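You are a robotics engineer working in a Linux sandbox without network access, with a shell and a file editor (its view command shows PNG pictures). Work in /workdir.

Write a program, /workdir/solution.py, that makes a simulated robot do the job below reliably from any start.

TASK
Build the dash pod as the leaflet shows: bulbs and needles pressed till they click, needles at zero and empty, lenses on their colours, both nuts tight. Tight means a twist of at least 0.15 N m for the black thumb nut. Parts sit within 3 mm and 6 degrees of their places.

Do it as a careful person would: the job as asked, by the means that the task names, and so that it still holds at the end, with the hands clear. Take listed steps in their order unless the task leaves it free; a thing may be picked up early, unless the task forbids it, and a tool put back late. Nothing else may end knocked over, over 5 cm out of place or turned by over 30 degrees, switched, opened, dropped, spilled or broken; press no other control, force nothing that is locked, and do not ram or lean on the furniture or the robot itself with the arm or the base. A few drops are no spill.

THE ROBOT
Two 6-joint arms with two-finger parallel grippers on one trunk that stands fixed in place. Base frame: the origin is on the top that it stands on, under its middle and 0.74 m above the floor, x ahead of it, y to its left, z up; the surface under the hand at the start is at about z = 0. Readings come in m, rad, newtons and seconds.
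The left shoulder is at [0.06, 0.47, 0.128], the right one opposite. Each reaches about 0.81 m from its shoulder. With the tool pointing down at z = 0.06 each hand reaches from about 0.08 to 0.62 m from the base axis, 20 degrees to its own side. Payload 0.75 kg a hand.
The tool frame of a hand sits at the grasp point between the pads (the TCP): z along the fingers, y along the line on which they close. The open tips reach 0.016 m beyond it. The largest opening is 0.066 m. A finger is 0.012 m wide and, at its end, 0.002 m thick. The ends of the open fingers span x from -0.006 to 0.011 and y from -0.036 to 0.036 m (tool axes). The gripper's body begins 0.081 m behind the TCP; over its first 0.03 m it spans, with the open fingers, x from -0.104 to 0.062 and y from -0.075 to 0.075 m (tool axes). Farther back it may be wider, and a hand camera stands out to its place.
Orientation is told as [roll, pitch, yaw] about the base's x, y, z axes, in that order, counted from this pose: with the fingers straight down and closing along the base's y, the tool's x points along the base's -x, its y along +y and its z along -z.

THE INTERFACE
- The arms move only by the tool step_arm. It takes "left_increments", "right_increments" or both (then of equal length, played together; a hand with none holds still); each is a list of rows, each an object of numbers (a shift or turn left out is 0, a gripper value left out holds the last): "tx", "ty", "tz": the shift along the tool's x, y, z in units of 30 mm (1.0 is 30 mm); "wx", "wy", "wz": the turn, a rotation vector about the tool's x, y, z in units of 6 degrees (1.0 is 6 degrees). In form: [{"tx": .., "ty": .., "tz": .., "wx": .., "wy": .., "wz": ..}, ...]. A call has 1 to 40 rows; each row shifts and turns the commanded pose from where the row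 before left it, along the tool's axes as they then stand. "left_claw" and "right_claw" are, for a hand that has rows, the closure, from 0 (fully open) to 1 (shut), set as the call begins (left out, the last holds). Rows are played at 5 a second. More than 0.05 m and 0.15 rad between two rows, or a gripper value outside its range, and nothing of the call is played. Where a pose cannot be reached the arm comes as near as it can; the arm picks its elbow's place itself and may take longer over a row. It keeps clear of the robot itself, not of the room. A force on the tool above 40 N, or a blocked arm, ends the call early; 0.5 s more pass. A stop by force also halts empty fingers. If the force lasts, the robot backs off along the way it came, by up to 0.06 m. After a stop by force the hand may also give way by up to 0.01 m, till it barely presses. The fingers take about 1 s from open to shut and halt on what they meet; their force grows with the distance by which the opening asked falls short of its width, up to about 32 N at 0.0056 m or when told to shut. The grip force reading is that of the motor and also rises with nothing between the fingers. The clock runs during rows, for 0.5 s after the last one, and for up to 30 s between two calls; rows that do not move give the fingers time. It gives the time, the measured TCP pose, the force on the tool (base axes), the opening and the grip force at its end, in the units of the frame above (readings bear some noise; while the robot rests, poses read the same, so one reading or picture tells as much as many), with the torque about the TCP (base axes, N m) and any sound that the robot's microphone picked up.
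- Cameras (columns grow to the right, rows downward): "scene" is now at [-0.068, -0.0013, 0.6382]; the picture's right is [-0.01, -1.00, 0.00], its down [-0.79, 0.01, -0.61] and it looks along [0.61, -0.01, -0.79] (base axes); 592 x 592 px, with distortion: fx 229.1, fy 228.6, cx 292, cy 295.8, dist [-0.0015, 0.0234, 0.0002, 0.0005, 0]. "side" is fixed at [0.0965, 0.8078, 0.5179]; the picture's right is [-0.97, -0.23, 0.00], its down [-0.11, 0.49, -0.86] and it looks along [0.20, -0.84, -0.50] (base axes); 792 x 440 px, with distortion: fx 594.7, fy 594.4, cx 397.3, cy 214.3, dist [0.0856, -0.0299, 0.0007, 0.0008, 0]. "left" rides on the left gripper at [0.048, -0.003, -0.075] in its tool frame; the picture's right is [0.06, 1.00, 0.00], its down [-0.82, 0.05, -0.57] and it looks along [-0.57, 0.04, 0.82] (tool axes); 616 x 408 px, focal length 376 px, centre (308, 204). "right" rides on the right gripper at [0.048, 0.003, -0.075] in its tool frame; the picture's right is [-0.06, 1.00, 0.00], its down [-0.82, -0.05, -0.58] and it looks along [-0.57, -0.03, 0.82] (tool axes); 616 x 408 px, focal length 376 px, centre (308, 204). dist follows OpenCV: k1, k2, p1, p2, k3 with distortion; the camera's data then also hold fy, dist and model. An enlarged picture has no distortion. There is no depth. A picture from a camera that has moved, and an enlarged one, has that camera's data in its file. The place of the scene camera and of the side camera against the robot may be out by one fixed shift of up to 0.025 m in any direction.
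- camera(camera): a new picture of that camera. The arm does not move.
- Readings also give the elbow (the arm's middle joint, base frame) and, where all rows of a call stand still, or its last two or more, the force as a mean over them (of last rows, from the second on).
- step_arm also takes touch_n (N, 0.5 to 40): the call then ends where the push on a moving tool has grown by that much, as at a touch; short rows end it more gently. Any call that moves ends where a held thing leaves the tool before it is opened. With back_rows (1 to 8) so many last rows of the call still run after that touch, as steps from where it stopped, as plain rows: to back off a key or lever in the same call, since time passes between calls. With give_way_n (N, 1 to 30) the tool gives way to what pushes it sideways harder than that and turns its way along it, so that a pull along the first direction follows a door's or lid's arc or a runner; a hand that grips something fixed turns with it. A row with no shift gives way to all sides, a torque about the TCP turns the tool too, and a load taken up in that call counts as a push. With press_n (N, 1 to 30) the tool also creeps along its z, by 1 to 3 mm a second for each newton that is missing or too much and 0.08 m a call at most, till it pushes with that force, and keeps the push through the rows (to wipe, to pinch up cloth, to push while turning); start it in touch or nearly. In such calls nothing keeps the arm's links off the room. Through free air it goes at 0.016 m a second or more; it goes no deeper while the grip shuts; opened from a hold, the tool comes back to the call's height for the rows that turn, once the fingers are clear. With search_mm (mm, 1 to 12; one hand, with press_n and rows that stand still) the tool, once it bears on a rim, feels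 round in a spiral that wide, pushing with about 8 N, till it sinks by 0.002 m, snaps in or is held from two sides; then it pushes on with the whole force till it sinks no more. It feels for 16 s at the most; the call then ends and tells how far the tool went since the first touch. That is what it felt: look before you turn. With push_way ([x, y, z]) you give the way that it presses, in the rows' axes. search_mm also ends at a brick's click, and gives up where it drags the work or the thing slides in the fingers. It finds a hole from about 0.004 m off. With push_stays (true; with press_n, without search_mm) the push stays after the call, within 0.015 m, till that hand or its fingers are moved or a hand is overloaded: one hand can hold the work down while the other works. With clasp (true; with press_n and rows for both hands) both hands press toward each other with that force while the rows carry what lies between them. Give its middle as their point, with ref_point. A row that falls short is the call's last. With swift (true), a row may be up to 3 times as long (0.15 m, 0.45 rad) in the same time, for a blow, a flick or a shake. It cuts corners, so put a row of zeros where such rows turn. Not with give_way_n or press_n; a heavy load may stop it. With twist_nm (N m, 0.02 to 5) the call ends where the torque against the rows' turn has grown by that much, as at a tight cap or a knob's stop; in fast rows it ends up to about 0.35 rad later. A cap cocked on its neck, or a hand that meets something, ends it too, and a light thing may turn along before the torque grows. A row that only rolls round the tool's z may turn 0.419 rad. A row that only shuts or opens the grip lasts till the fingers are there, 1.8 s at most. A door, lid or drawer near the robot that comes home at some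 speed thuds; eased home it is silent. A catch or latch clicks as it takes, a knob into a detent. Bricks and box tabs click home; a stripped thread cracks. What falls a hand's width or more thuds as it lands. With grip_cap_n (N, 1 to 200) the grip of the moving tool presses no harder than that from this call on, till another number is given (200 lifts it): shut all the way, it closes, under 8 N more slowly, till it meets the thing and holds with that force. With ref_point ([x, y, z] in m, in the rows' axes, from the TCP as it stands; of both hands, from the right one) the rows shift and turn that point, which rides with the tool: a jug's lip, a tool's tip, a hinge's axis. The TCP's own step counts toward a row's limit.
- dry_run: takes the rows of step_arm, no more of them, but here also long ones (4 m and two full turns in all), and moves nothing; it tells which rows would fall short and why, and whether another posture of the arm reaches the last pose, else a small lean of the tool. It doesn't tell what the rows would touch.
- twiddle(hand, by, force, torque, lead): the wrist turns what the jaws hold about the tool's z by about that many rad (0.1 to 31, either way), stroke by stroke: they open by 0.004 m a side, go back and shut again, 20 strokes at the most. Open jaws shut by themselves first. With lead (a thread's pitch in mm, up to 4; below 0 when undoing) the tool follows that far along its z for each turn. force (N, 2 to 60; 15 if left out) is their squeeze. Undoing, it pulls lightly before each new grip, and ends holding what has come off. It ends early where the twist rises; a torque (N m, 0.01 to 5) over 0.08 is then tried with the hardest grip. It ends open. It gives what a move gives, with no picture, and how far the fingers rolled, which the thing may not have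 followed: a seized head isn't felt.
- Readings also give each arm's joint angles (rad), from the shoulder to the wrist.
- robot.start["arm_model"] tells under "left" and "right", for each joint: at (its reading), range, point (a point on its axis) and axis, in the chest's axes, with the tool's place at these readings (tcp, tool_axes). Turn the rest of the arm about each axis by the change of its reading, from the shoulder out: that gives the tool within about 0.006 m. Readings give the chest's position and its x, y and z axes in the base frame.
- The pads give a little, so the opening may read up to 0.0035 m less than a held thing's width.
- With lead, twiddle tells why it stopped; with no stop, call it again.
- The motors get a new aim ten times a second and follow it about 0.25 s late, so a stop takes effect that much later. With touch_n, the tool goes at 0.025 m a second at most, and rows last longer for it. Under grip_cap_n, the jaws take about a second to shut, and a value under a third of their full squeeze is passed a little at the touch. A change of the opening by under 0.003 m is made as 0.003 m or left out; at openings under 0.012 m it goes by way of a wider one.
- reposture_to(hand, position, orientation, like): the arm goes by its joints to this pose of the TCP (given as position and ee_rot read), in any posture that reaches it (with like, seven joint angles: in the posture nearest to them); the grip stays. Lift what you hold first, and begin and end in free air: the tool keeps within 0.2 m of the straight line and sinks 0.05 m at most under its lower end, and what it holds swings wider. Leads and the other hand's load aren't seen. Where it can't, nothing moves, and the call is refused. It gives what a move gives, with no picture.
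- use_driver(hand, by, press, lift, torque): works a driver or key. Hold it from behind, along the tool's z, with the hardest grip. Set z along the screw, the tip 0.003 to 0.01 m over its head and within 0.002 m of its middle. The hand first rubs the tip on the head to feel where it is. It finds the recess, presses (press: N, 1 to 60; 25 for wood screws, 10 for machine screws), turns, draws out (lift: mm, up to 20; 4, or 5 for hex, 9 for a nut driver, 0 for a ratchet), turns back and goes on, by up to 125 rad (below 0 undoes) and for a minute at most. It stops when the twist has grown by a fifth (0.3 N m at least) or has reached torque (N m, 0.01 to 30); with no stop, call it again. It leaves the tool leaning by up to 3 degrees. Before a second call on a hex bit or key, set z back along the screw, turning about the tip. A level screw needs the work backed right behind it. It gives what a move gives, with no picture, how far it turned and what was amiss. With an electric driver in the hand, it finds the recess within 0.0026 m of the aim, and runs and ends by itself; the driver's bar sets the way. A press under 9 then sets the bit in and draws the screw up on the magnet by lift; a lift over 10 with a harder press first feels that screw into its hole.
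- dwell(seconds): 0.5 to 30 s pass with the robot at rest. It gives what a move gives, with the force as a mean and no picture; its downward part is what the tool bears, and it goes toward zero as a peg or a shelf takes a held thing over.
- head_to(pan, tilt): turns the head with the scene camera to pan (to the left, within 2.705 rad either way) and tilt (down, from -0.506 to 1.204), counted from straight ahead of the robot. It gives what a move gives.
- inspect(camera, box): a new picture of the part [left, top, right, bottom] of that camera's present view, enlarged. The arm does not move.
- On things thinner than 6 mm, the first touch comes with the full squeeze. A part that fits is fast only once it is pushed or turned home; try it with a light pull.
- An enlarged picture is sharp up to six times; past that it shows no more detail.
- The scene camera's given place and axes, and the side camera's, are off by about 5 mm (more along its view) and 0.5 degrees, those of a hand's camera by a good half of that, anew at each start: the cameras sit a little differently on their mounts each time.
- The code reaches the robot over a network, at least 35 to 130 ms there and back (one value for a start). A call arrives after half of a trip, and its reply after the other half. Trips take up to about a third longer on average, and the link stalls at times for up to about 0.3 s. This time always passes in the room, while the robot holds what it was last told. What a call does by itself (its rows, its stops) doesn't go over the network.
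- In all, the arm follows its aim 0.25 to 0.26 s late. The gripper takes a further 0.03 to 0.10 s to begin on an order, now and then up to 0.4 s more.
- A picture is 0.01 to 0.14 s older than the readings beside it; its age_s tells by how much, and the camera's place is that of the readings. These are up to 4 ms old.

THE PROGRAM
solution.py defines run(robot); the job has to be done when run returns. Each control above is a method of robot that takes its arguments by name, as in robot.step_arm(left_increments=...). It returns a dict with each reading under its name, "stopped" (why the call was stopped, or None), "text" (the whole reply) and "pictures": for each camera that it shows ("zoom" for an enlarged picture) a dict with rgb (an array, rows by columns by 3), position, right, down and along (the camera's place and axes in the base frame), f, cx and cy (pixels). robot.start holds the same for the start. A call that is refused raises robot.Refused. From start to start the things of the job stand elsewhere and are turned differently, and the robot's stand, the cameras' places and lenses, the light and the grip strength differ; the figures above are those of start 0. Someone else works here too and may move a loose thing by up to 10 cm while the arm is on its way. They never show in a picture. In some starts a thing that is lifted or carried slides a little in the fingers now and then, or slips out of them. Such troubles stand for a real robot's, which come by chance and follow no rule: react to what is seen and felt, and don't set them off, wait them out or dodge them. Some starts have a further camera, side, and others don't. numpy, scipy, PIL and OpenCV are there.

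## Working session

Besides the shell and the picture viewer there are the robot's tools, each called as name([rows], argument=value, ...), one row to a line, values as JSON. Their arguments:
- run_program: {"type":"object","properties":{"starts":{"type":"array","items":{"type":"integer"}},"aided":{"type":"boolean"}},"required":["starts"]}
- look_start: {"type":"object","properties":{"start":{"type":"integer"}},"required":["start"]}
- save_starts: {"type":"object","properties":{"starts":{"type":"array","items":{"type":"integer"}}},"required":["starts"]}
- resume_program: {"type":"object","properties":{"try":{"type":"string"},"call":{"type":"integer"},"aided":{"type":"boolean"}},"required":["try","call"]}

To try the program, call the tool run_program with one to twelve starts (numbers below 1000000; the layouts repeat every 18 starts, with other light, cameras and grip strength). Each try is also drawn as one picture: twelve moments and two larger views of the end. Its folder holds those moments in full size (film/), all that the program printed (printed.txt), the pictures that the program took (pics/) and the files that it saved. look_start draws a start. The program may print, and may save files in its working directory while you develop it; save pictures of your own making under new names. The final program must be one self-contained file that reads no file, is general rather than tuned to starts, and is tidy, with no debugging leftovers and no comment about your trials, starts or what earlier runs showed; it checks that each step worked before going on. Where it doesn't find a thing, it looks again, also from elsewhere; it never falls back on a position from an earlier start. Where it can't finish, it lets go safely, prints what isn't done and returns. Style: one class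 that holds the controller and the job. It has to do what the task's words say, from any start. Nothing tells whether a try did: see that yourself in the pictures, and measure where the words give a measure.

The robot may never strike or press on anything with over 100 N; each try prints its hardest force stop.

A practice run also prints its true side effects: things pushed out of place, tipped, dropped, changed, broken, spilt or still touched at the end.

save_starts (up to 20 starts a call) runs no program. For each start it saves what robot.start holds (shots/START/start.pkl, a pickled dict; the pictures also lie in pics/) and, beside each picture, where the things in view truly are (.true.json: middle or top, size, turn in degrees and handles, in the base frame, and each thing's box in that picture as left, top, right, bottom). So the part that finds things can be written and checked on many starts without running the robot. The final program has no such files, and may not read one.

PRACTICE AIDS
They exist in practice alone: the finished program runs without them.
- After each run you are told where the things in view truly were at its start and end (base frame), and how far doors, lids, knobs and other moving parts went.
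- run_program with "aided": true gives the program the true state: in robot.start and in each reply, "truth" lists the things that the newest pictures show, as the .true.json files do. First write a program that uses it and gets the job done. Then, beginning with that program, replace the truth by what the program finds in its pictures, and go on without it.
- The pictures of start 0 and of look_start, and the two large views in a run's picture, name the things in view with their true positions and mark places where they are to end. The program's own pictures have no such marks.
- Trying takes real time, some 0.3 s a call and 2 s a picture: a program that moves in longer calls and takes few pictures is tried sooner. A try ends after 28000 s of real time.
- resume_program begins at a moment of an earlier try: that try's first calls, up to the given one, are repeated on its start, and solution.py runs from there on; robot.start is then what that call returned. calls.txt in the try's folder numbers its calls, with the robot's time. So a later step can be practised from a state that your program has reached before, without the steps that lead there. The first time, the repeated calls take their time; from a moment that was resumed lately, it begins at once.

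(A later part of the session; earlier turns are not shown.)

```bash
cd /workdir && cat src/50_ctrl.py
```

```text
# ---------------------------------------------------------------- the controller

class DashPodBuilder:
    """The controller and the job. A step that goes wrong raises RuntimeError, which leads to a fresh look and another try."""

    def __init__(self, robot):
        self.robot = robot
        self.arms = [Record(name=name, side=side, base=shift(-330.0), mount=None, white=None, held=None, aim=None, aim_q=None,
                            errors=np.zeros(30), doubt=np.diag(ERROR_SPREAD ** 2), seen_at=None)
                     for name, side in (('left', 1), ('right', -1))]
        self.ground = self.heights = BENCH_HEIGHTS
        self.grown = widen(self.heights)
        self.scene, self.head, self.leaflet, self.pod_view = None, None, None, None
        self.dice, self.unrest, self.moves, self.shunned = np.random.default_rng(0), 0.0, 0, []
        self.parts = parts_list()
        self.take_in(robot.start)
        for arm in self.arms:
            arm.mount = inverse(arm.reading) @ given_pose(robot.start['pictures'][arm.name])

    # ------------------------------------------------------------ moving

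    def take_in(self, reply):
        """Keeps the readings of a reply."""
        self.reply = reply
        for arm in self.arms:
            arm.reading = told_pose(reply[arm.name + '_position'], reply[arm.name + '_ee_rot'])
            q = np.delete(reply[arm.name + '_joint angles'], 2)
            scale = np.array([10, 10, 10, 1000, 1000, 1000])
            terms, miss = jacobian(arm.side, q) * scale[:, None], gap(forward(arm.side, q), arm.reading) * scale
            arm.q = q + np.linalg.solve(terms.T @ terms + 1e6 * np.eye(6), terms.T @ miss)
            arm.width = reply[arm.name + '_width'] * 1000
            arm.torque = np.array(reply[arm.name + '_ft_torque'])
            arm.force = np.array(reply.get(arm.name + '_mean force') or reply[arm.name + '_ft_force'])
        self.listen(reply)

    def listen(self, reply):
        """A snap or a pop tells that the bulb or needle nearest to a hand has gone home or come loose."""
        sounds = reply.get('heard') or ''
        handled = [part for part in self.parts if part.kind.clicks and part.grip is not None]
        if handled and ('snap' in sounds or 'pop' in sounds):
            tips = np.array([self.tool(arm) @ PAD for arm in self.arms])[:, :3, 3]
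            part = min(handled, key=lambda other: np.linalg.norm(tips - other.seat[:3, 3], axis=1).min())
            part.clicked, part.sounded = 'pop' not in sounds, True
            part.done &= part.clicked

    @staticmethod
    def tool(arm):
        return true_pose(arm, arm.q)

    def aim_here(self, arm):
        """Gives an arm a known commanded pose for the rows to count from: the one that holds it where it is."""
        arm.aim_q = aim_for(arm.side, arm.q, 0)
        aim = forward(arm.side, arm.aim_q) @ DOWN
        position, angles = (aim[:3, 3] / 1000).round(4), Rotation.from_matrix(aim[:3, :3]).as_euler('xyz').round(3)
        arm.aim = told_pose(position, angles)
        with suppress(self.robot.Refused):
            self.take_in(self.robot.reposture_to(hand=arm.name, position=position.tolist(), orientation=angles.tolist(),
                                                 like=np.insert(arm.aim_q, 2, 0.0).tolist()))

    def play(self, arm, aims, **options):
        """Gives the joints these aims, one for each row; long steps get rows in between."""
        postures = [arm.aim_q]
        for q in aims:
            step = gap(forward(arm.side, postures[-1]), forward(arm.side, q))
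            only_roll = np.array_equal(q[:5], postures[-1][:5])
            count = int(max(np.linalg.norm(step[:3]) / 44, np.linalg.norm(step[3:]) / (0.4 if only_roll else 0.135))) + 1
            postures += [*np.linspace(postures[-1], q, count + 1)[1:-1], q]
        for first in range(1, len(postures), 40):
            rows = []
            for q in postures[first:first + 40]:
                step = gap(np.eye(4), inverse(arm.aim) @ forward(arm.side, q))
                step = np.r_[step[:3].round(1), step[3:].round(3)] * (q is not arm.aim_q)
                arm.aim, arm.aim_q = arm.aim @ nudge(np.eye(4), step), q
                values = np.r_[step[:3] / 30, step[3:] / np.radians(6)]
                rows.append(dict(zip(('tx', 'ty', 'tz', 'wx', 'wy', 'wz'), values.tolist())))
            self.take_in(self.robot.step_arm(**{arm.name + '_increments': rows}, **options))
            if self.reply['stopped'] or any('out of reach' in key for key in self.reply):
                why = self.reply['stopped'] or 'out of reach'
                self.aim_here(arm)
                raise RuntimeError('the %s arm was stopped: %s' % (arm.name, why))

    def follow(self, arm, path, rest=1, **options):
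        """Leads the joints through postures, each joint with its aim ahead by what it lags."""
        if not np.all(slack(path) > min(slack(arm.q), 0) - 0.05):
            raise RuntimeError('the %s arm cannot reach its goal' % arm.name)
        way, last, aims = np.zeros(6), arm.q, []
        for q in path:
            way = np.where(np.abs(q - last) > 0.0002, np.sign(q - last), way)
            aims += [aim_for(arm.side, posture, way) for posture in ([q] if aims else [last, q])]
            last = q
        self.play(arm, aims + aims[-1:] * rest, **options)

    def glide(self, arm, goal, pace=8.0):
        """Takes the fingertips along a straight line, by up to `pace` mm in a row."""
        start = self.tool(arm) @ PAD
        step = gap(start, goal @ PAD)
        count = int(max(np.linalg.norm(step[:3]), 100 * np.linalg.norm(step[3:])) / pace) + 1
        shares = np.arange(1, count + 1) / count
        path = joints_for(arm, np.array([nudge(start, step * share) for share in shares]) @ inverse(PAD))
        self.follow(arm, path, touch_n=BUMP)

    def lift(self, arm, height):
        """Draws the tool up by a height, or as far as the arm gets."""
        path = joints_for(arm, raised(self.tool(arm), np.linspace(0, height, int(height / 7) + 2)[1:]))
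        path = path[:np.cumprod(slack(path) > -0.03).sum()]
        if len(path):
            self.follow(arm, path, touch_n=BUMP)

    def roll(self, arm, angle, pace, rest=1):
        """Turns the hand about its own axis, clockwise as the arm sees it, by `pace` rad in a row."""
        angles = np.linspace(0, -arm.side * angle, int(abs(angle) / pace) + 2)[1:]
        aims = [arm.aim_q + (0, 0, 0, 0, 0, turn) for turn in angles]
        self.play(arm, aims + aims[-1:] * rest)

    def dip(self, arm, goal, heights):
        """Leads the tool through these heights over a pose."""
        self.follow(arm, joints_for(arm, raised(goal, np.array(heights, float))), touch_n=BUMP)

    def settle(self, arm, goal, tolerance, point=PAD, tries=6, bias=(0.0, 0.0)):
        """Lowers the tool to a goal, each time with a better aim, till a point that rides on it is near enough."""
        bias, heights = np.r_[bias[:2], 0.0], np.arange(max(gap(goal, self.tool(arm))[2] - 2, 4), 0.5, -2.5)
        for attempt in range(tries):
            self.dip(arm, shift(*bias) @ goal, [*heights, 0])
            miss = gap(self.tool(arm) @ point, goal @ point)[:3]
            self.note('settle', miss, bias, arm.force)
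            if np.linalg.norm(miss / tolerance) < 1 + 0.15 * attempt:
                break
            resting = arm.force[2] > 7
            if np.linalg.norm(miss[:2]) > 9 or (resting and miss[2] < (-4.2 if attempt else -9)):
                raise RuntimeError('something is in the way of the %s hand' % arm.name)
            bias += np.clip(0.4 * miss * (np.abs(miss / tolerance) > 0.5), (-1.5, -1.5, -1.5 + 1.2 * resting), 1.5)
            heights = np.arange(6 + max(-miss[2] - 2, 0), 1, -2)
            heights = np.r_[heights[0], heights]
        return bias

    def route(self, arm, start, goal):
        """Postures from one to another on an arc that clears everything."""
        load = carry(arm.held.grip, arm.held.kind.skin) if arm.held else np.zeros((0, 3))
        time = np.linspace(0, 1, 161)[:, None]
        share = np.clip((time - 0.12) / 0.76, 0, 1)
        bulges = [(0, reach / 2 - lift, -reach, 0, reach / 2, 0) for reach in (0, 0.2, 0.4) for lift in (0, 0.06, 0.12, 0.2, 0.32, 0.5)]
        for bulge in np.vstack([bulges, self.dice.normal((0, -0.1, -0.3, 0, 0, 0), (0.15, 0.15, 0.25, 0.2, 0.2, 0.4), (150, 6))]):
            path = start + (goal - start) * share ** 2 * (3 - 2 * share) + bulge * np.sqrt(np.abs(np.sin(np.pi * time)))
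            if not np.all(slack(path) > min(slack(start), 0) - 0.05):
                continue
            tools = true_pose(arm, path)
            step = np.abs(gap(tools[:-1], tools[1:]))
            pace = np.maximum(np.linalg.norm(step[:, :3], axis=1) / 36, np.linalg.norm(step[:, 3:], axis=1) / 0.12)
            rows = np.r_[0, np.cumsum(np.maximum(pace, np.abs(np.diff(path, axis=0)).max(1) / 0.14))]
            checks = np.unique(np.searchsorted(rows, np.r_[np.arange(0, rows[-1], 0.3), rows[-1]]))
            height, apart = aloft(self.grown, tools[checks], arm.width, load), berth(arm.side, path[checks], arm.width)
            ends = np.minimum(height[0] + 8 * rows[checks], height[-1] + 8 * (rows[-1] - rows[checks]))
            if np.all(height >= np.minimum(ends - 2, 18)) and apart.min() >= min(apart[0], apart[-1], 7) - 2:
                count = int(np.ceil(rows[-1])) + 2
                ease = np.cumsum(np.r_[0.5, np.ones(count - 2), 0.5]) / (count - 1) * rows[-1]
                return np.stack([np.interp(ease, rows, joint) for joint in path.T], -1)
        return None

    def travel(self, arm, goal):
        """Takes an arm through free air to a posture; the other arm gets out of its way first."""
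        for other in self.arms:
            if other is not arm and not self.parked(other):
                self.park(other)
        self.swing(arm, goal)

    def swing(self, arm, goal):
        path = self.route(arm, arm.q, goal)
        if path is None:
            raise RuntimeError('the %s arm has no free way' % arm.name)
        self.follow(arm, path, rest=2)

    @staticmethod
    def parked(arm):
        return np.abs(arm.q - PARK)[:3].max() < 0.15

    def park(self, arm):
        if not self.parked(arm):
            self.swing(arm, PARK)

    def jaws(self, arm, width, rows=None, **options):
        rows = rows or 2 + int(abs(width - arm.width) / 14)
        self.play(arm, [arm.aim_q] * rows, **{arm.name + '_claw': float(np.clip(1 - width / 66, 0, 1))}, **options)

    # ------------------------------------------------------------ looking

    def snap(self, camera, box=None):
        """A picture from a camera, or an enlarged one of a part of its view."""
        if box is None:
            reply = self.robot.camera(camera=camera)
        else:
            reply = self.robot.inspect(camera=camera, box=[float(edge) for edge in box])
        self.listen(reply)
        return reply['pictures'][camera if box is None else 'zoom']

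    def hand_view(self, arm, picture, q):
        tool = true_pose(arm, q)
        view = make_view(picture, tool @ arm.mount, arm.white)
        for finger in on_fingers(FINGER, arm.width):
            cover_up(view, carry(tool, finger), view.f / 100)
        return view

    def camera_terms(self, arm, q):
        """How the pose of a hand's camera changes with each error of its arm."""
        camera, small = true_pose(arm, q) @ arm.mount, 1e-3 * ERROR_SPREAD + 1e-9
        moved = np.array([true_pose(arm, q, arm.errors + change) @ arm.mount for change in np.diag(small)])
        return camera, gap(camera, moved).T / small

    def forget_posture(self, arm, q):
        """What was left over in the last posture holds the less, the farther the arm has gone."""
        keep = 0.0 if arm.seen_at is None else np.exp(-np.linalg.norm(q - arm.seen_at) / 0.6)
        fade = np.r_[np.ones(24), np.full(6, keep)]
        arm.errors = arm.errors * fade
        arm.doubt = arm.doubt * np.outer(fade, fade) + np.diag(ERROR_SPREAD ** 2 * (1 - fade ** 2))
        arm.seen_at = q

    def learn_errors(self, arm, q, camera, information):
        self.forget_posture(arm, q)
        expected, terms = self.camera_terms(arm, q)
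        noise = np.linalg.inv(information + np.diag([1e-4] * 3 + [10.0] * 3)) + np.diag([0.05] * 3 + [2e-4] * 3) ** 2
        arm.errors, arm.doubt = kalman(arm.errors, arm.doubt, terms, gap(expected, camera), noise)

    def locate(self, arm, picture, q):
        """Corrects the model of an arm by the edges of the bench in a picture from its hand."""
        self.forget_posture(arm, q)
        view = self.hand_view(arm, picture, q)
        expected, terms = self.camera_terms(arm, q)
        doubt = np.sqrt(np.diag(terms @ arm.doubt @ terms.T))
        prior, reaches = np.diag(np.r_[1 + 2 * doubt[:3], 0.004 + 2 * doubt[3:]]) ** 2, (7, 5, 3, 2, 2)
        if arm.white is None and doubt[:3].max() > 1.5:
            found = search_bench(view, min(90, 20 + 4 * doubt[:3].max()), min(0.15, 3 * doubt[5]))
            view.pose, reaches = inverse(found) @ expected, (9, 7, 5, 4, 3, 2, 2)
            prior = prior + np.diag([15] * 3 + [0.05] * 3) ** 2
        view.share, information = fit_camera(view, BENCH_EDGES, self.heights, prior, reaches)
        view.sighting = (q, view.pose, information) if view.share > 0.4 else None
        self.note(arm, view, expected)
        if view.sighting:
            self.learn_errors(arm, *view.sighting)
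        view.pose = true_pose(arm, q) @ arm.mount
        return view

    def note(self, *a): pass

    def look(self, arm):
        return self.locate(arm, self.snap(arm.name), arm.q)

    def lookouts(self, arm, target, distance, count=3000):
        """Postures, and their tool poses, from which a hand's camera faces a point."""
        dice = np.random.default_rng(0).uniform(size=(3, count))
        cameras = (shift(*target) @ spin('z', 2 * np.pi * dice[0]) @ spin('x', np.pi - (2 * dice[1] - 0.75) * 0.85)
                   @ shift(z=-distance * (1 + 0.25 * dice[2])))
        tools = cameras @ inverse(arm.mount)
        q = joints_for(arm, tools)
        good = (slack(q) > 0.15) & (np.abs(q[:, 3]) < 2.2) & (tools[:, 2, 2] < -0.6)
        return q[good], tools[good]

    def calibrate(self, arm):
        """Learns where a hand's camera sits, and the errors of its arm, from views of the pod."""
        self.jaws(arm, 66)
        arm.errors, arm.doubt = np.zeros(30), np.diag(ERROR_SPREAD ** 2)
        q, tools = self.lookouts(arm, (0, 0, POD_FLOOR), 210)
        q = q[aloft(self.grown, tools, 66) > 55]
        chosen = [q[np.abs(q[:, 3:] - (0, 1.3, 1.0)).sum(1).argmin()]]
        for _ in range(6):
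            apart = np.linalg.norm((q[:, None] - np.array(chosen)) * (3, 2, 2, 1.5, 1.5, 0.7), axis=2)
            chosen.append(q[apart.min(1).argmax()])
        shots = []
        for goal in sorted(chosen, key=lambda posture: posture[5]):
            self.travel(arm, goal)
            self.play(arm, [arm.aim_q] * 2)
            shots.append((self.snap(arm.name), arm.q))
        view = make_view(dict(shots[0][0], rgb=np.mean([picture['rgb'] for picture, _ in shots], 0)), arm.mount)
        prior = np.diag([6, 6, 6, 0.004, 0.004, 0.004]) ** 2
        share, _ = fit_camera(view, finger_edges(arm.width), None, prior, (36, 24, 16, 10, 6, 3, 2, 2))
        arm.mount = view.pose
        views = [self.locate(arm, *shot) for shot in shots]
        views = [view if view.sighting else self.locate(arm, *shot) for view, shot in zip(views, shots)]
        views = [view for view in views if view.sighting]
        if share < 0.5 or len(views) < 4:
            raise RuntimeError('the %s hand could not be calibrated' % arm.name)
        arm.doubt = np.diag(ERROR_SPREAD ** 2)
        for view in views:
            self.learn_errors(arm, *view.sighting)
        arm.white = np.median([floor_colour(view) for view in views], 0)

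    def scene_view(self, low, high):
        """An enlarged picture from the head of the part of the bench between two corners."""
        corners = np.array([(x, y, z) for x in (low[0], high[0]) for y in (low[1], high[1]) for z in (0, 50)])
        pixels = project(self.scene, corners)
        middle, half = (pixels.min(0) + pixels.max(0)) / 2, np.ptp(pixels, axis=0).max() / 2
        limit = np.array(self.scene.covered.shape[::-1])
        middle = np.clip(middle, half, limit - half)
        return make_view(self.snap('scene', np.r_[middle - half, middle + half]), self.scene.pose, self.scene.white)

    def hide_arms(self, view):
        """Leaves out of a view from the head what the arms hide."""
        for arm in self.arms:
            for points in HAND_BODY + on_fingers(FINGER, arm.width) + on_fingers(FINGER_ROOT, arm.width):
                cover_up(view, carry(self.tool(arm), points), 3)
            joints = carry(arm.base, np.array([link[:3, 3] for link in links(arm.side, arm.q)]))
            for a, b in zip(joints[1:4], joints[2:5]):
                cover_up(view, np.vstack([end + box_skin((-40,) * 3, (40,) * 3, 80) for end in (a, b)]), 3)
        return view

    def overview(self, pose):
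        """A sharp view from the head of what lies round a pose."""
        view = self.hide_arms(self.scene_view(pose[:2, 3] - 135, pose[:2, 3] + 135))
        fit_camera(view, BENCH_EDGES, self.heights, np.diag([0.3] * 3 + [0.0003] * 3) ** 2, (3, 2))
        return view

    def panorama(self):
        """One sharp picture from the head of the whole work area, pieced together from enlarged ones."""
        zoom, tile, size = 5.5, 106, np.array(self.scene.covered.shape[::-1])
        pixels = project(self.scene, prism(WORK_AREA, 0, 40))
        low, high = np.clip(pixels.min(0), 0, size - tile), np.clip(pixels.max(0), tile, size)
        centre, shape = zoom * (self.scene.centre - low), tuple((zoom * (high - low)).astype(int).tolist())
        image = np.zeros((*shape[::-1], 3), np.uint8)
        lefts, tops = (np.linspace(a, b - tile, int(np.ceil((b - a - 4) / (tile - 4)))) for a, b in zip(low, high))
        for left in lefts:
            for top in tops:
                picture = self.snap('scene', (left, top, left + tile, top + tile))
                scale = zoom * self.scene.f / picture['f']
                offset = centre - scale * (np.array([picture['cx'], picture['cy']]) - 0.5)
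                cv2.warpAffine(np.asarray(picture['rgb'], np.uint8), np.c_[scale * np.eye(2), offset], shape, image,
                               borderMode=cv2.BORDER_TRANSPARENT)
        whole = {'rgb': image, 'f': zoom * self.scene.f, 'cx': centre[0] + 0.5, 'cy': centre[1] + 0.5}
        view = self.hide_arms(make_view(whole, self.scene.pose, self.scene.white))
        view.covered |= cv2.dilate(np.uint8(image.max(2) == 0), np.ones((7, 7), np.uint8))
        prior = np.diag([4.0] * 3 + [0.004] * 3) ** 2
        view.share, _ = fit_camera(view, BENCH_EDGES, self.heights, prior, (9, 5, 3, 2, 2))
        self.scene.pose = view.pose
        return view

    def place_robot(self, base):
        """Corrects a guess of where the robot stands by where the head sees its feet."""
        moves = []
        for arm in self.arms:
            edges = foot_edges(arm.side)
            corners = carry(base, edges[:, :3])
            view = self.scene_view(corners.min(0) - 35, corners.max(0) + 35)
            guess = view.pose = inverse(base) @ view.pose
            share, _ = fit_camera(view, edges, None, np.diag([25, 25, 0.01, 1e-5, 1e-5, 1e-5]) ** 2, (60, 40, 24, 12, 6, 3))
            self.note('foot', share, gap(view.pose, guess)[:3])
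            moves += [gap(view.pose, guess)[:2]] * int(share > 0.5)
        if len(moves) == 2:
            base = base @ shift(*np.mean(moves, 0)) @ spin('z', (moves[1][0] - moves[0][0]) / 940)
        for arm in self.arms:
            arm.base = base

    def find_bench(self):
        """Finds the bench with the head's camera; gives the pose of the robot's base as that camera has it."""
        picture = self.snap('scene')
        given = given_pose(picture)
        self.scene = make_view(picture, shift(x=-320.0) @ given)
        view = self.scene_view((-200, -260), (200, 260))
        self.scene.pose = inverse(search_bench(view, 170, 0.2)) @ view.pose
        for half, spread in ((360, 20.0), (150, 8.0)):
            view = self.scene_view((-140, -half), (140, half))
            prior = np.diag([spread] * 3 + [spread / 1000] * 3) ** 2
            share, _ = fit_camera(view, BENCH_EDGES, self.heights, prior, (9, 7, 5, 3, 2, 2))
            self.scene.pose = view.pose
        if share < 0.3:
            if self.head is None:
                self.take_in(self.robot.head_to(pan=self.dice.uniform(-0.2, 0.2), tilt=self.dice.uniform(0.85, 1.05)))
            raise RuntimeError('the pod is not to be seen')
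        self.scene.white = floor_colour(view)
        return self.scene.pose @ inverse(given)

    def map_ground(self):
        self.leaflet = find_leaflet(self.scene_view((130, -340), (240, 340)))
        self.ground = surroundings(self.arms[0].base, self.leaflet)
        self.remap()

    def follow_board(self):
        """Moves the robot in the bench frame if the head has seen that the board has slid on the table."""
        slide = np.eye(4) if self.head is None else flat(self.scene.pose @ inverse(self.head))
        self.head = self.scene.pose
        self.note('slide', gap(np.eye(4), slide) * (1, 1, 1, 1000, 1000, 1000))
        if np.linalg.norm(gap(np.eye(4), slide) * (1, 1, 0, 0, 0, 200)) > 2:
            for arm in self.arms:
                arm.base, arm.errors[:6] = slide @ nudge(np.eye(4), arm.errors[:6]) @ arm.base, 0.0
                arm.doubt[[0, 1, 5], [0, 1, 5]] += np.square([1.0, 1.0, 0.003])
            self.map_ground()

    def lost(self):
        """The parts whose place is not known, the largest first."""
        held = [id(arm.held) for arm in self.arms]
        return sorted((part for part in self.parts if part.pose is None and id(part) not in held), key=lambda part: -part.kind.size)

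    def search(self, view, masks, shown=0):
        """Looks for the lost parts in a view, leaving out the solids that `masks` names and the known parts from `shown` on."""
        for kind in {part.kind.name: part.kind for part in self.lost()}.values():
            rest = altered(view, covered=view.covered.copy())
            hide_fixtures(rest, self.arms[0].base, self.leaflet)
            for corners in masks(kind):
                cover_up(rest, corners, 1)
            for part in self.parts[shown:]:
                if part.pose is not None:
                    hide_part(rest, part.kind, part.pose)
            wanted = [part for part in self.lost() if part.kind is kind]
            for part, fit in zip(wanted, seek(rest, kind, self.heights, len(wanted))):
                part.pose = fit.pose
                self.note('found', part, rest, fit)

    def survey(self):
        """Finds out anew where all the loose parts lie."""
        for arm in self.arms:
            self.park(arm)
        view = self.panorama()
        if view.share < 0.25:
            self.find_bench()
            view = self.panorama()
        self.follow_board()
        for part in self.parts:
            part.pose = part.pose if part.done or part.clicked else None
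        self.remap()
        part = self.next_part()
        if part.pose is None and part.grip is not None:
            part.pose = self.fit_seat([view], part)
        self.search(view, whole_pod)
        if self.lost() and self.pod_view:
            self.search(news(self.overview(np.eye(4)), self.pod_view), lambda kind: [], self.pod_view.shown)
        self.search(view, look_alikes)
        self.remap()

    def remember_pod(self):
        """Keeps a view of the pod as it is now, by which to tell later what has fallen into it."""
        strays = [part for part in self.parts if not part.done and (part.pose is None or over_pod(part.pose))]
        if self.pod_view is None or not strays:
            self.pod_view = altered(self.overview(np.eye(4)), shown=sum(part.done for part in self.parts))

    def hunt(self, part):
        """Looks for a part that the head does not see with the cameras of the hands."""
        for x, y in LOOKOUTS:
            arm = self.arms[y < 0]
            q, tools = self.lookouts(arm, (x, y, BOARD_TOP), 230)
            free = aloft(self.grown, tools, arm.width) > 60
            if part.pose is None and free.any():
                self.travel(arm, q[free][(tools[free] @ arm.mount)[:, 2, 2].argmin()])
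                view = self.look(arm)
                self.search(view, whole_pod)
                self.search(view, look_alikes)
                self.remap()
        if part.pose is None:
            raise RuntimeError('the %s is nowhere to be seen' % part.kind.name)
```

```bash
cd /workdir && cat src/60_plan.py src/70_hand.py src/80_job.py
```

```text
    # ------------------------------------------------------------ planning

    def remap(self, without=None):
        """Draws the height map anew, with every part that lies somewhere but one."""
        self.heights = self.ground.copy()
        for part in self.parts:
            if part.pose is not None and part is not without:
                paint_part(self.heights, part.kind, part.pose)
        self.grown = widen(self.heights)

    def stance_costs(self, tools, width, least=0.05):
        """How ill each of these tool poses suits each arm; infinite where it cannot get there."""
        q = np.array([joints_for(arm, np.array([tools, shift(z=45.0) @ tools])) for arm in self.arms])
        spare = slack(q).min(1)
        costs = np.where(spare > least, 0.2 / np.maximum(spare, 0.05), np.inf) + 4 * (1 + tools[:, 2, 2])
        for tool in self.shunned:
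            alike = (tools[:, :3, :3] * tool[:3, :3]).sum((1, 2)) - 3
            costs += 4 * np.exp(5 * alike) * (np.linalg.norm(tools[:, :3, 3] - tool[:3, 3], axis=1) < 45)
        alive = np.isfinite(costs).any(0)
        margin = room(self.grown, tools[alive], width)
        costs[:, alive] += np.where(margin > 0, 3 / np.maximum(margin, 1), np.inf)
        for arm, postures, row in zip(self.arms, q, costs):
            near = np.isfinite(row) & (postures[0, :, 2] > 1.9)
            row[near] += np.where(berth(arm.side, postures[0, near], width) > 7, 0, np.inf)
        return costs

    def grasp_costs(self, kind, pose, wanted=True):
        """The cost of each grasp of a part at a pose: by arm, turn and variant."""
        tools = pose @ kind.grasps
        roll = np.abs(tools[..., 2, 1])
        alive = np.isfinite(kind.grasp_costs) & (tools[..., 2, 2] < -0.5) & (roll < 0.5) & wanted
        costs = np.full((2, *alive.shape), np.inf)
        for chosen, width in ((alive & ~by_ends(kind.grasps), kind.width), (alive & by_ends(kind.grasps), kind.length)):
            costs[:, chosen] = self.stance_costs(tools[chosen], opening(width)) + (kind.grasp_costs / 2 + 6 * roll)[chosen]
        return costs

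    def onward_costs(self, part):
        """What each grasp costs from there on: at the part's seat, or else by way of a new grasp."""
        kind, lean = part.kind, np.abs(lean_of(part.kind.grasps))
        costs = self.grasp_costs(kind, part.seat, (lean < 0.01) | (kind.name != 'nut'))
        costs = costs.min(1, keepdims=True) if kind.round else costs
        blade_down = ('needle' in kind.name) & (kind.grasps[..., 0, 2] > -0.55)
        return np.minimum(costs, np.select([by_ends(kind.grasps), lean < 0.95, blade_down, lean < 2.5], [80, 20, 60, 40], 60))

    def best_grasp(self, part, pose, onward, wanted=True):
        """The arm and the grasp with which to take a part up from a pose, and what they cost."""
        costs = self.grasp_costs(part.kind, pose, wanted) + onward + self.dice.uniform(0, self.unrest, part.kind.grasp_costs.shape)
        side, turn, variant = np.unravel_index(costs.argmin(), costs.shape)
        return self.arms[side], part.kind.grasps[turn, variant], costs.min()

    def best_rake(self, part, width):
        """The arm, and where its hand goes down, for one finger to draw a part into the open along the tool's -y."""
        skin = carry(part.pose, part.kind.skin)
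        low, high = skin.min(0), skin.max(0)
        x, y, turn, lean = self.dice.uniform((*low[:2] - 6, 0, -0.7), (*high[:2] + 6, 2 * np.pi, 0.7), (12000, 4)).T
        tools = shift(x, y, low[2] + 4) @ spin('z', turn) @ spin('y', lean) @ DOWN @ shift(-PAD_MIDDLE, -width / 2, -TIP)
        swept = np.abs(carry(inverse(tools), skin) - (PAD_MIDDLE, width / 2 - 4, 0)) < (4, 4, TIP - 1)
        tools = tools[swept.all(2).sum(1) > 2]
        self.remap()
        costs = 3 * self.stance_costs(tools, width)
        self.remap(part)
        drawn = skin - RAKE * tools[:, None, :3, 1]
        costs += 20 * (height_at(self.grown[8], drawn) > low[2] + 2).mean(1) + 20 * (height_at(self.heights, drawn) < low[2] - 3).mean(1)
        costs += np.where(room(self.grown, tools @ shift(y=-RAKE), width) > 0, 0, np.inf)
        self.remap()
        if not np.isfinite(costs).any():
            raise RuntimeError('no finger can get at the %s' % part.kind.name)
        side, best = np.unravel_index(costs.argmin(), costs.shape)
        return self.arms[side], tools[best]

    def seat_costs(self, arm, part, seats, heights, least):
        """How ill it suits a hand to let its part go in each of these seats, or at some heights over them."""
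        tools = seats @ inverse(part.grip)
        return np.min([self.stance_costs(shift(z=height) @ tools, opening(part.width), least)[int(arm.side < 0)] + 3 * height
                       for height in heights], 0)

    def best_seat(self, arm, part):
        """The seat of a part, turned so as to suit the hand that holds it; None if that cannot get it there."""
        seats = part.seat @ spin('z', TURNS if part.kind.round else TURNS[:1])
        costs = self.seat_costs(arm, part, seats, (0.0, 1.5), 0.04)
        if np.isfinite(costs).any() and (part.kind.name != 'nut' or part.grip[2, 2] < -0.995):
            return seats[costs.argmin()]
        return None

    def stations(self, part, lean):
        """Tool poses of a given lean in which the held part rests on a free piece of the board."""
        attitude = spin('y', np.clip(lean, *LEAN_LIMITS)) @ DOWN @ inverse(PAD)
        skin = carry(part.grip, part.kind.skin)
        fingers = carry(attitude, np.vstack(on_fingers(FINGER, 0.0)))
        low = min(carry(attitude, skin)[:, 2].min(), fingers[:, 2].min() - 0.8)
        x, y, turn = self.dice.uniform((-118, -325, 0), (90, 325, 2 * np.pi), (2500, 3)).T
        tools = shift(x, y, BOARD_TOP - low) @ spin('z', turn) @ attitude
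        under = carry(tools, skin[::4])
        free = (height_at(self.grown[12], under).max(1) == BOARD_TOP) & (height_at(self.heights, under).min(1) == BOARD_TOP)
        return tools[free & ((np.abs(x + 80) < 20) | (np.abs(y) > 130))]

    def best_station(self, arm, part):
        """Where a hand can put its part down for a better grasp, and the lean it then swings to, if any."""
        kind, side = part.kind, int(arm.side < 0)
        leans = wrap(lean_of(inverse(part.grip)) - np.radians([0, 90, -90, 180])) * ~by_ends(inverse(part.grip))
        excess = np.abs(leans - np.clip(leans, *LEAN_LIMITS))
        attitude = (np.maximum(excess, 0.25) + (kind.name == 'bulb', 0.01, 0.01, 0.02)).argmin()
        tools = self.stations(part, leans[attitude])
        costs = self.stance_costs(tools, opening(part.width))[side]
        if attitude in (1, 2) and excess[0] > 0.15:
            swing = PAD @ spin('y', LEAN_LIMITS[attitude - 1] - np.clip(leans[attitude], *LEAN_LIMITS)) @ inverse(PAD)
            costs += 2 * self.stance_costs(shift(z=3.0) @ tools @ swing, opening(part.width))[side]
            if np.isfinite(costs).any():
                return tools[costs.argmin()], True
        near = np.argsort(costs + np.linalg.norm(tools[:, :2, 3] - part.seat[:2, 3], axis=1) / 60)[:12]
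        near, onward = near[np.isfinite(costs[near])], self.onward_costs(part)
        if not len(near):
            raise RuntimeError('there is no place to put the %s down' % kind.name)
        totals = [costs[i] + self.best_grasp(part, level(kind, tools[i] @ part.grip), onward)[2] for i in near]
        return tools[near[np.argmin(totals)]], False

    # ------------------------------------------------------------ handling

    def measure(self, arm, part, far=None):
        """Measures anew a part that lies before a hand, and tells by how much it was off (mm).

        `far` is a view from the head with no hand in the way.
        """
        kind, before = part.kind, part.pose
        self.remap(part)
        views = [far or self.overview(part.pose), self.look(arm)]
        fit = refit(views, kind, part.pose, self.heights)
        self.note('refit', part, views, fit, part.pose, None)
        if not fit.there:
            raise RuntimeError('the %s is not where it was' % kind.name)
        part.pose = turned_like(kind, fit.pose, before)
        return np.linalg.norm(gap(before, part.pose) * (1, 1, 1, 20, 20, 20))

    def holds(self, arm):
        return arm.held is not None and arm.held.width - 3.5 < arm.width < arm.held.width + 1

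    def check_grip(self, arm, part):
        """Measures how a part sits in the hand."""
        kind = part.kind
        if not self.holds(arm):
            raise RuntimeError('the %s is not in the hand' % kind.name)
        views, tool = [self.overview(self.tool(arm) @ part.grip), self.look(arm)], self.tool(arm)
        guess = tool @ pinched(kind, part.grip)
        axes = tool @ spin('y', -lean_of(inverse(part.grip)))
        spread = spread_along(axes, (2.0, 0.3, 2.0), (0.02, 2 * kind.sway, 0.1))
        fit = fit_near(views, kind, guess, self.heights, spread, 0.65 if kind.turns else 0.58)
        for swing in (0.6, -0.6, 1.2, -1.2):
            if fit.last < 0.45 and kind.size < 40:
                other = fit_near(views, kind, tool @ PAD @ spin('y', swing) @ inverse(tool @ PAD) @ guess, self.heights, spread, 1.0)
                fit = other if other.last > 0.6 and other.good else fit
        self.note('grip', part, views, fit, guess, spread)
        if not (fit.there or fit.last > 0.33):
            raise RuntimeError('the %s sits askew in the hand' % kind.name)
        part.grip = inverse(tool) @ fit.pose

    def check_aim(self, arm, part, seat):
        """Measures how a part sits in the hand and makes sure that it can still get to its seat that way."""
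        axis = part.grip[:3, 2]
        self.check_grip(arm, part)
        costs = self.seat_costs(arm, part, seat[None], (0.0, 1.5, 3.5), -0.03)
        if axis @ part.grip[:3, 2] < np.cos(np.radians(7)) or not np.isfinite(costs).all():
            raise RuntimeError('the %s has slid in the hand' % part.kind.name)

    def plan_pick(self, part):
        """The arm, the grasp and their cost for a part; of several loose parts that are alike, it becomes the handiest."""
        self.remap(part)
        onward, plans = self.onward_costs(part), []
        for other in self.parts:
            loose = other.kind is part.kind and not (other.done or other.clicked or part.clicked)
            if other.pose is not None and (loose or other is part):
                self.remap(other)
                other.pose = level(other.kind, other.pose)
                arm, grasp, cost = self.best_grasp(other, other.pose, onward)
                urgent = (other is part and self.moves > 0) or over_pod(other.pose)
                plans.append((cost - 100 * urgent, arm, grasp, other))
        cost, arm, grasp, other = min(plans, key=lambda plan: plan[0])
        self.note('grasp', part.kind.name, arm.name, 'lean %.0f cost %.1f' % (np.degrees(lean_of(grasp)), cost), 'ENDS' * int(by_ends(grasp)))
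        part.pose, other.pose = other.pose, part.pose
        self.remap()
        return arm, grasp, cost

    def rake(self, part):
        """Draws a part that no grasp can get at into the open with one finger, and looks where it has gone."""
        width, before = min(66.0, opening(part.kind.width) + 10), part.pose
        arm, tool = self.best_rake(part, width)
        self.note('rake', arm.name, (tool @ shift(PAD_MIDDLE, width / 2, TIP))[:3, 3], -tool[:3, 1])
        far, height = self.overview(before), over_top(part.kind, before, inverse(before) @ tool) + 2
        self.jaws(arm, width)
        self.travel(arm, joints_for(arm, raised(tool, height + 25)))
        if self.measure(arm, part, far) < 6:
            tool = shift(*gap(before, part.pose)[:2]) @ tool
            self.glide(arm, raised(tool, height + 4), 5)
            bias = self.settle(arm, raised(tool, height), (0.8, 0.8, 4), tries=4)
            self.settle(arm, tool, (1.5, 1.5, 1.0), tries=3, bias=bias)
            self.glide(arm, tool @ shift(y=-RAKE), 3)
            self.lift(arm, 35)
        self.survey()
        if part.pose is None:
            raise RuntimeError('the %s has rolled out of sight' % part.kind.name)

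    def reach_for(self, part):
        """Brings open fingers close over a part; gives the arm and the grasp."""
        for _ in range(4):
            arm, grasp, cost = self.plan_pick(part)
            if not np.isfinite(cost):
                self.rake(part)
                continue
            part.width = part.kind.length if by_ends(grasp) else part.kind.width
            far, height = self.overview(part.pose), over_top(part.kind, part.pose, grasp)
            self.jaws(arm, self.widest(part, part.pose @ grasp))
            self.travel(arm, joints_for(arm, raised(part.pose @ grasp, max(34.0, height + 18))))
            if self.measure(arm, part, far) < 4:
                self.glide(arm, raised(part.pose @ grasp, height + 16))
                self.glide(arm, raised(part.pose @ grasp, height), 5)
                if self.measure(arm, part) < 8:
                    return arm, grasp
                self.lift(arm, 25)
                self.remap()
        raise RuntimeError('the hand does not get to the %s' % part.kind.name)

    def widest(self, part, tool):
        """The widest opening for which there is room round a part."""
        self.remap(part)
        widths = np.minimum(opening(part.width) + np.array([6, 3, 0]), 66)
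        width = next((width for width in widths if room(self.grown, tool[None], width)[0] > 2), widths[-1])
        self.remap()
        return width

    def pinch(self, arm, grasp, part):
        """Lowers the fingers round a part and shuts them; with little play, they are first lined up over it."""
        tool, bias = part.pose @ grasp, np.zeros(3)
        height = gap(tool @ PAD, self.tool(arm) @ PAD)[2] / np.hypot(*tool[:2, 1])
        miss = gap(self.tool(arm) @ PAD, raised(tool, height) @ PAD)[:2]
        if height > 5 and np.linalg.norm(miss) > max((arm.width - part.width) / 2 - 3, 0.8):
            bias = self.settle(arm, raised(tool, height), (0.8, 0.8, 4), tries=4, bias=0.3 * miss)
        self.settle(arm, tool, (1.2, 1.2, 0.8), tries=4, bias=bias)
        self.jaws(arm, 0, rows=5)
        self.note('closed', arm, tool)
        arm.held, part.grip = part, inverse(self.tool(arm)) @ part.pose

    def take(self, arm, grasp, part):
        """Shuts the fingers, which stand close over their place, on a part and lifts it."""
        self.pinch(arm, grasp, part)
        part.pose = None
        self.glide(arm, shift(z=30.0) @ self.tool(arm))
        self.check_grip(arm, part)
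        return arm

    def push(self, arm, goal, force, rows=3):
        """Leads the tool to a pose and has it lean downward there with a force."""
        q = joints_for(arm, goal)
        if not slack(q) > -0.05:
            raise RuntimeError('the %s arm cannot reach its goal' % arm.name)
        give = -force * jacobian(arm.side, q)[2] / 1000 / STIFFNESS
        way = np.clip((q + give - arm.q) / 0.003, -1, 1)
        aims = list(np.linspace(arm.aim_q, aim_for(arm.side, q, way) + give, rows + 1)[1:])
        self.play(arm, aims + aims[-1:])

    def ease(self, arm):
        """Takes the load off the tool where it is."""
        self.play(arm, list(np.linspace(arm.aim_q, aim_for(arm.side, arm.q, 0), 4)[1:]))

    def let_go(self, arm, part):
        part.pose, arm.held = self.tool(arm) @ part.grip, None
        self.jaws(arm, opening(part.width), rows=4)

    def set_down(self, arm, part, again=False):
        """Puts a part on the board; one that comes to lie on its side may be taken again from its other end."""
        station, tumble = self.best_station(arm, part)
        self.note('station', (station @ part.grip)[:3, 3], (station @ part.grip)[:3, 2], tumble)
        self.travel(arm, joints_for(arm, shift(z=25.0) @ station))
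        self.look(arm)
        self.glide(arm, shift(z=5.0) @ station, 5)
        self.dip(arm, station, (3, 1.5, 0))
        self.push(arm, station, 2)
        self.ease(arm)
        self.let_go(arm, part)
        if not (tumble and again):
            return self.lift(arm, 30)
        part.pose = level(part.kind, part.pose)
        same_line = (part.pose @ part.kind.grasps)[..., :3, 1] @ station[:3, 1] > 0.98
        onward = self.onward_costs(part) + np.where([other is arm for other in self.arms], 0, np.inf)[:, None, None]
        _, grasp, cost = self.best_grasp(part, part.pose, onward, same_line)
        self.note('tumble', 'lean %.0f cost %.1f' % (np.degrees(lean_of(grasp)), cost))
        if not np.isfinite(cost):
            return self.lift(arm, 30)
        self.lift(arm, 3)
        self.glide(arm, shift(z=3.0) @ part.pose @ grasp)
        if part.kind.round and self.measure(arm, part) > 9:
            return self.lift(arm, 30)
        self.take(arm, grasp, part)

    def enter(self, arm, part, seat):
        """Lowers a part at its seat, each time with a better aim, till it has found its way in."""
        kind = part.kind
        self.travel(arm, joints_for(arm, shift(z=kind.clear + 22) @ seat @ inverse(part.grip)))
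        self.check_aim(arm, part, seat)
        self.glide(arm, shift(z=kind.clear + 7) @ seat @ inverse(part.grip), 5)
        self.check_aim(arm, part, seat)
        bias = self.settle(arm, shift(z=kind.clear + 3) @ seat @ inverse(part.grip), (0.8, 0.8, 2.5), part.grip, 3)
        heights = np.arange(kind.clear + 2, kind.mouth - 5.1, -1.75)
        sight = spin('z', np.arctan2(*(seat - self.tool(arm) @ arm.mount)[1::-1, 3]))
        for probe in carry(sight, PROBES):
            self.dip(arm, shift(*bias + probe) @ seat @ inverse(part.grip), heights)
            miss = gap(self.tool(arm) @ part.grip, seat)
            self.note('peck', miss * (1, 1, 1, 57, 57, 57), bias, probe, arm.force)
            if -miss[2] < kind.mouth - 2:
                part.grip = inverse(self.tool(arm)) @ shift(*-probe) @ self.tool(arm) @ part.grip
                return
            bias[:2] += np.clip(0.4 * (miss + np.r_[probe, 0, 0, 0])[:2], -1, 1)
            bias[2] -= 0.8 * (arm.force[2] < 5)
            self.dip(arm, shift(*bias[:2]) @ seat @ inverse(part.grip), [kind.mouth + 6] * 2)
            self.check_aim(arm, part, seat)
            heights = kind.mouth + np.arange(5.5, -5.1, -1.75)
        raise RuntimeError('the %s does not go into its seat' % kind.name)

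    def set_to_zero(self, arm, part, seat):
        """Turns a needle that is on its spindle, but not yet fast, till it is seen to point at zero."""
        hub = part.grip[:3, 3]
        for _ in range(4):
            self.check_grip(arm, part)
            part.grip = frame(part.grip[:3, :3], hub)
            miss = gap(self.tool(arm) @ part.grip, seat)
            if abs(miss[5]) < np.radians(2) or part.clicked:
                return
            self.dip(arm, seat @ inverse(part.grip), [-miss[2]] * 3)
        raise RuntimeError('the %s does not come to zero' % part.kind.name)

    def insert(self, arm, part, seat):
        """Puts the held part into its seat, presses it there if it has to click, and lets it go."""
        kind = part.kind
        self.enter(arm, part, seat)
        if kind.turns and kind.clicks:
            self.set_to_zero(arm, part, seat)
        height = gap(seat, self.tool(arm) @ part.grip)[2]
        if height > 2:
            self.dip(arm, seat @ inverse(part.grip), np.arange(height - 1.5, 0, -2))
        for force in (3, 7, 11) if kind.clicks else (3,):
            if not part.clicked:
                self.push(arm, seat @ inverse(part.grip), force)
                self.note('pushed', arm, part, seat, force)
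        self.ease(arm)
        if not part.clicked:
            self.check_grip(arm, part)
            miss = gap(self.tool(arm) @ part.grip @ shift(*kind.middle), seat @ shift(*kind.middle))
            if np.linalg.norm(miss[:2]) > 3 or -miss[2] > kind.mouth - 1 or np.linalg.norm(miss[3:5]) > 0.3:
                raise RuntimeError('the %s has not gone into its seat' % kind.name)
        if part is not self.next_part():
            raise RuntimeError('the %s has come loose' % self.next_part().kind.name)
        self.let_go(arm, part)
        self.lift(arm, 30)
        self.check_seat(arm, part)

    def check_seat(self, arm, part):
        """Measures a part at its seat, with the hand that put it there and, once that has gone, with the head."""
        self.remap()
        near = self.look(arm)
        self.park(arm)
        self.remap(part)
        part.pose = self.fit_seat([self.overview(part.seat), near], part)
        self.remap()
        if part.pose is None:
            raise RuntimeError('the %s is not in its seat' % part.kind.name)

    def fit_seat(self, views, part):
        """The pose of a part if it is at its seat or nearly so, else None."""
        kind = part.kind
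        spread = spread_along(np.eye(4), (0.7, 0.7, 1.5), (kind.sway / 2, kind.sway / 2, 0.05 + 0.1 * kind.clicks))
        fit = fit_near(views, kind, part.seat, self.heights, spread, 0.97)
        self.note('seat', part, views, fit, part.seat, spread)
        return fit.pose if part.clicked or (fit.share > 0.35 and fit.share + fit.colour > 0.7) else None

    def press(self, part):
        """Presses on a part with shut fingers till it clicks; one that has clicked before may also just bear it."""
        top = part.seat @ shift(z=part.kind.length)
        tools = top @ spin('z', TURNS) @ DOWN @ shift(-PAD_MIDDLE, 0.0, -TIP)
        self.remap(part)
        costs = self.stance_costs(tools, 0.0)
        if not np.isfinite(costs).any():
            raise RuntimeError('no hand can press the %s' % part.kind.name)
        side, turn = np.unravel_index(costs.argmin(), costs.shape)
        arm, tool = self.arms[side], tools[turn]
        self.remap()
        self.jaws(arm, 0)
        self.travel(arm, joints_for(arm, shift(z=25.0) @ tool))
        self.look(arm)
        self.glide(arm, shift(z=9.0) @ tool, 5)
        self.look(arm)
        bias = self.settle(arm, shift(z=4.5) @ tool, (0.8, 0.8, 1.5), tries=5)
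        self.dip(arm, shift(*bias) @ tool, (3, 1.5, 0))
        for force in range(6, 37, 5):
            self.push(arm, tool, force)
            self.note('press', force, gap(tool @ PAD, self.tool(arm) @ PAD) * (1, 1, 1, 57, 57, 57), arm.force)
            if part.clicked or self.tool(arm)[2, 3] < tool[2, 3] - 3:
                break
        else:
            part.clicked = part.sounded
        self.ease(arm)
        self.glide(arm, shift(z=25.0) @ tool, 6)
        self.check_seat(arm, part)

    @staticmethod
    def seated(part):
        """Whether a part was last measured in its seat."""
        kind, middle = part.kind, shift(*part.kind.middle)
        miss = gap(part.seat @ middle, part.pose @ middle)
        if part.clicked and kind.name == 'bulb':
            return True
        level_enough = part.pose[2, 2] > np.cos(np.radians(9 if kind.round else 6 if kind.clicks else 4.5))
        turned_right = kind.round or abs(miss[5]) < np.radians(3 if kind.clicks > part.clicked else 5)
        return np.linalg.norm(miss[:2]) < 2.5 and abs(miss[2]) < 2.5 and level_enough and turned_right

    def bring(self, part):
        """Brings a part from where it lies to its seat, with new grasps on the way if need be."""
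        for self.moves in range(6):
            arm = next((arm for arm in self.arms if arm.held is part), None) or self.take(*self.reach_for(part), part)
            self.remap()
            seat = self.best_seat(arm, part)
            if seat is not None:
                return self.start_nut(arm, part, seat) if part.kind.name == 'nut' else self.insert(arm, part, seat)
            self.set_down(arm, part, again=True)
        raise RuntimeError('no way was found to bring the %s to its seat' % part.kind.name)

    # ------------------------------------------------------------ the job

    def next_part(self):
        return next((part for part in self.parts if not part.done), self.parts[-1])

    def mount(self, part):
        """Does what is still to be done for a part to be in its seat and fast."""
        self.get_ready()
        self.empty_hands(part)
        if any(part is other for other in self.lost()):
            self.hunt(part)
        if not part.clicked and (part.pose is None or not self.seated(part)):
            self.bring(part)
        if part.kind.name == 'nut':
            self.tighten(part)
        if part.kind.clicks and not part.clicked and self.seated(part):
            self.press(part)
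        if not (part.clicked if part.kind.clicks else self.seated(part)):
            raise RuntimeError('the %s is not home in its seat' % part.kind.name)
        part.done = True
        self.remember_pod()

    def withdraw(self, arm):
        """Gets a hand clear of the work; it keeps a part only if that is loose and properly held."""
        if self.parked(arm) and arm.held is None:
            return
        if arm.held is not None and arm.held.clicked:
            self.let_go(arm, arm.held)
        elif not self.holds(arm):
            arm.held = None
            self.jaws(arm, min(66.0, arm.width + 2 * PLAY + 2), rows=4)
        self.lift(arm, np.clip(130 - self.tool(arm)[2, 3], 5, 60))

    def empty_hands(self, but=None):
        for arm in self.arms:
            if arm.held is not None and arm.held is not but:
                self.remap()
                self.set_down(arm, arm.held)

    def recover(self, tries):
        """Gets ready for another try: a part that is still held is put down, the cover only every second time."""
        for arm in self.arms:
            self.shunned.append(self.tool(arm))
            self.withdraw(arm)
            self.aim_here(arm)
        part = self.next_part()
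        self.empty_hands(part if part.kind.name == 'cover' and tries % 2 else None)
        if all(arm.held is None for arm in self.arms):
            self.survey()

    def persist(self, step, limit):
        """Tries a step again and again, with ever more varied grasps; says whether it worked."""
        self.shunned = []
        for tries in range(limit):
            self.unrest = 1.5 * max(tries - 1, 0)
            try:
                if tries and self.leaflet is not None:
                    self.recover(tries)
                step()
                return True
            except (RuntimeError, ValueError, cv2.error, self.robot.Refused) as trouble:
                print('Trouble: %s' % trouble)
                self.note('TROUBLE', trouble)
        return False

    def get_ready(self):
        """Finds the bench and the parts and calibrates the hands, as far as that is still to be done."""
        if self.leaflet is None:
            for arm in self.arms:
                self.aim_here(arm)
                self.park(arm)
            self.place_robot(inverse(flat(inverse(self.find_bench()))))
            self.map_ground()
            self.survey()
            self.remember_pod()
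        for arm in self.arms:
            if arm.white is None:
                self.calibrate(arm)

    def leave(self):
        """Puts down what is still held and takes both hands away."""
        for arm in self.arms:
            self.withdraw(arm)
        self.empty_hands()
        for arm in self.arms:
            self.park(arm)

    def build(self):
        for _ in range(2 * len(self.parts)):
            if self.next_part().done or not self.persist(lambda: self.mount(self.next_part()), 12):
                break
        self.persist(self.leave, 3)
        missing = [part.kind.name for part in self.parts if not (part.done and self.seated(part))]
        print('Not done: ' + ', '.join(missing) if missing else 'The dash pod is built.')
```

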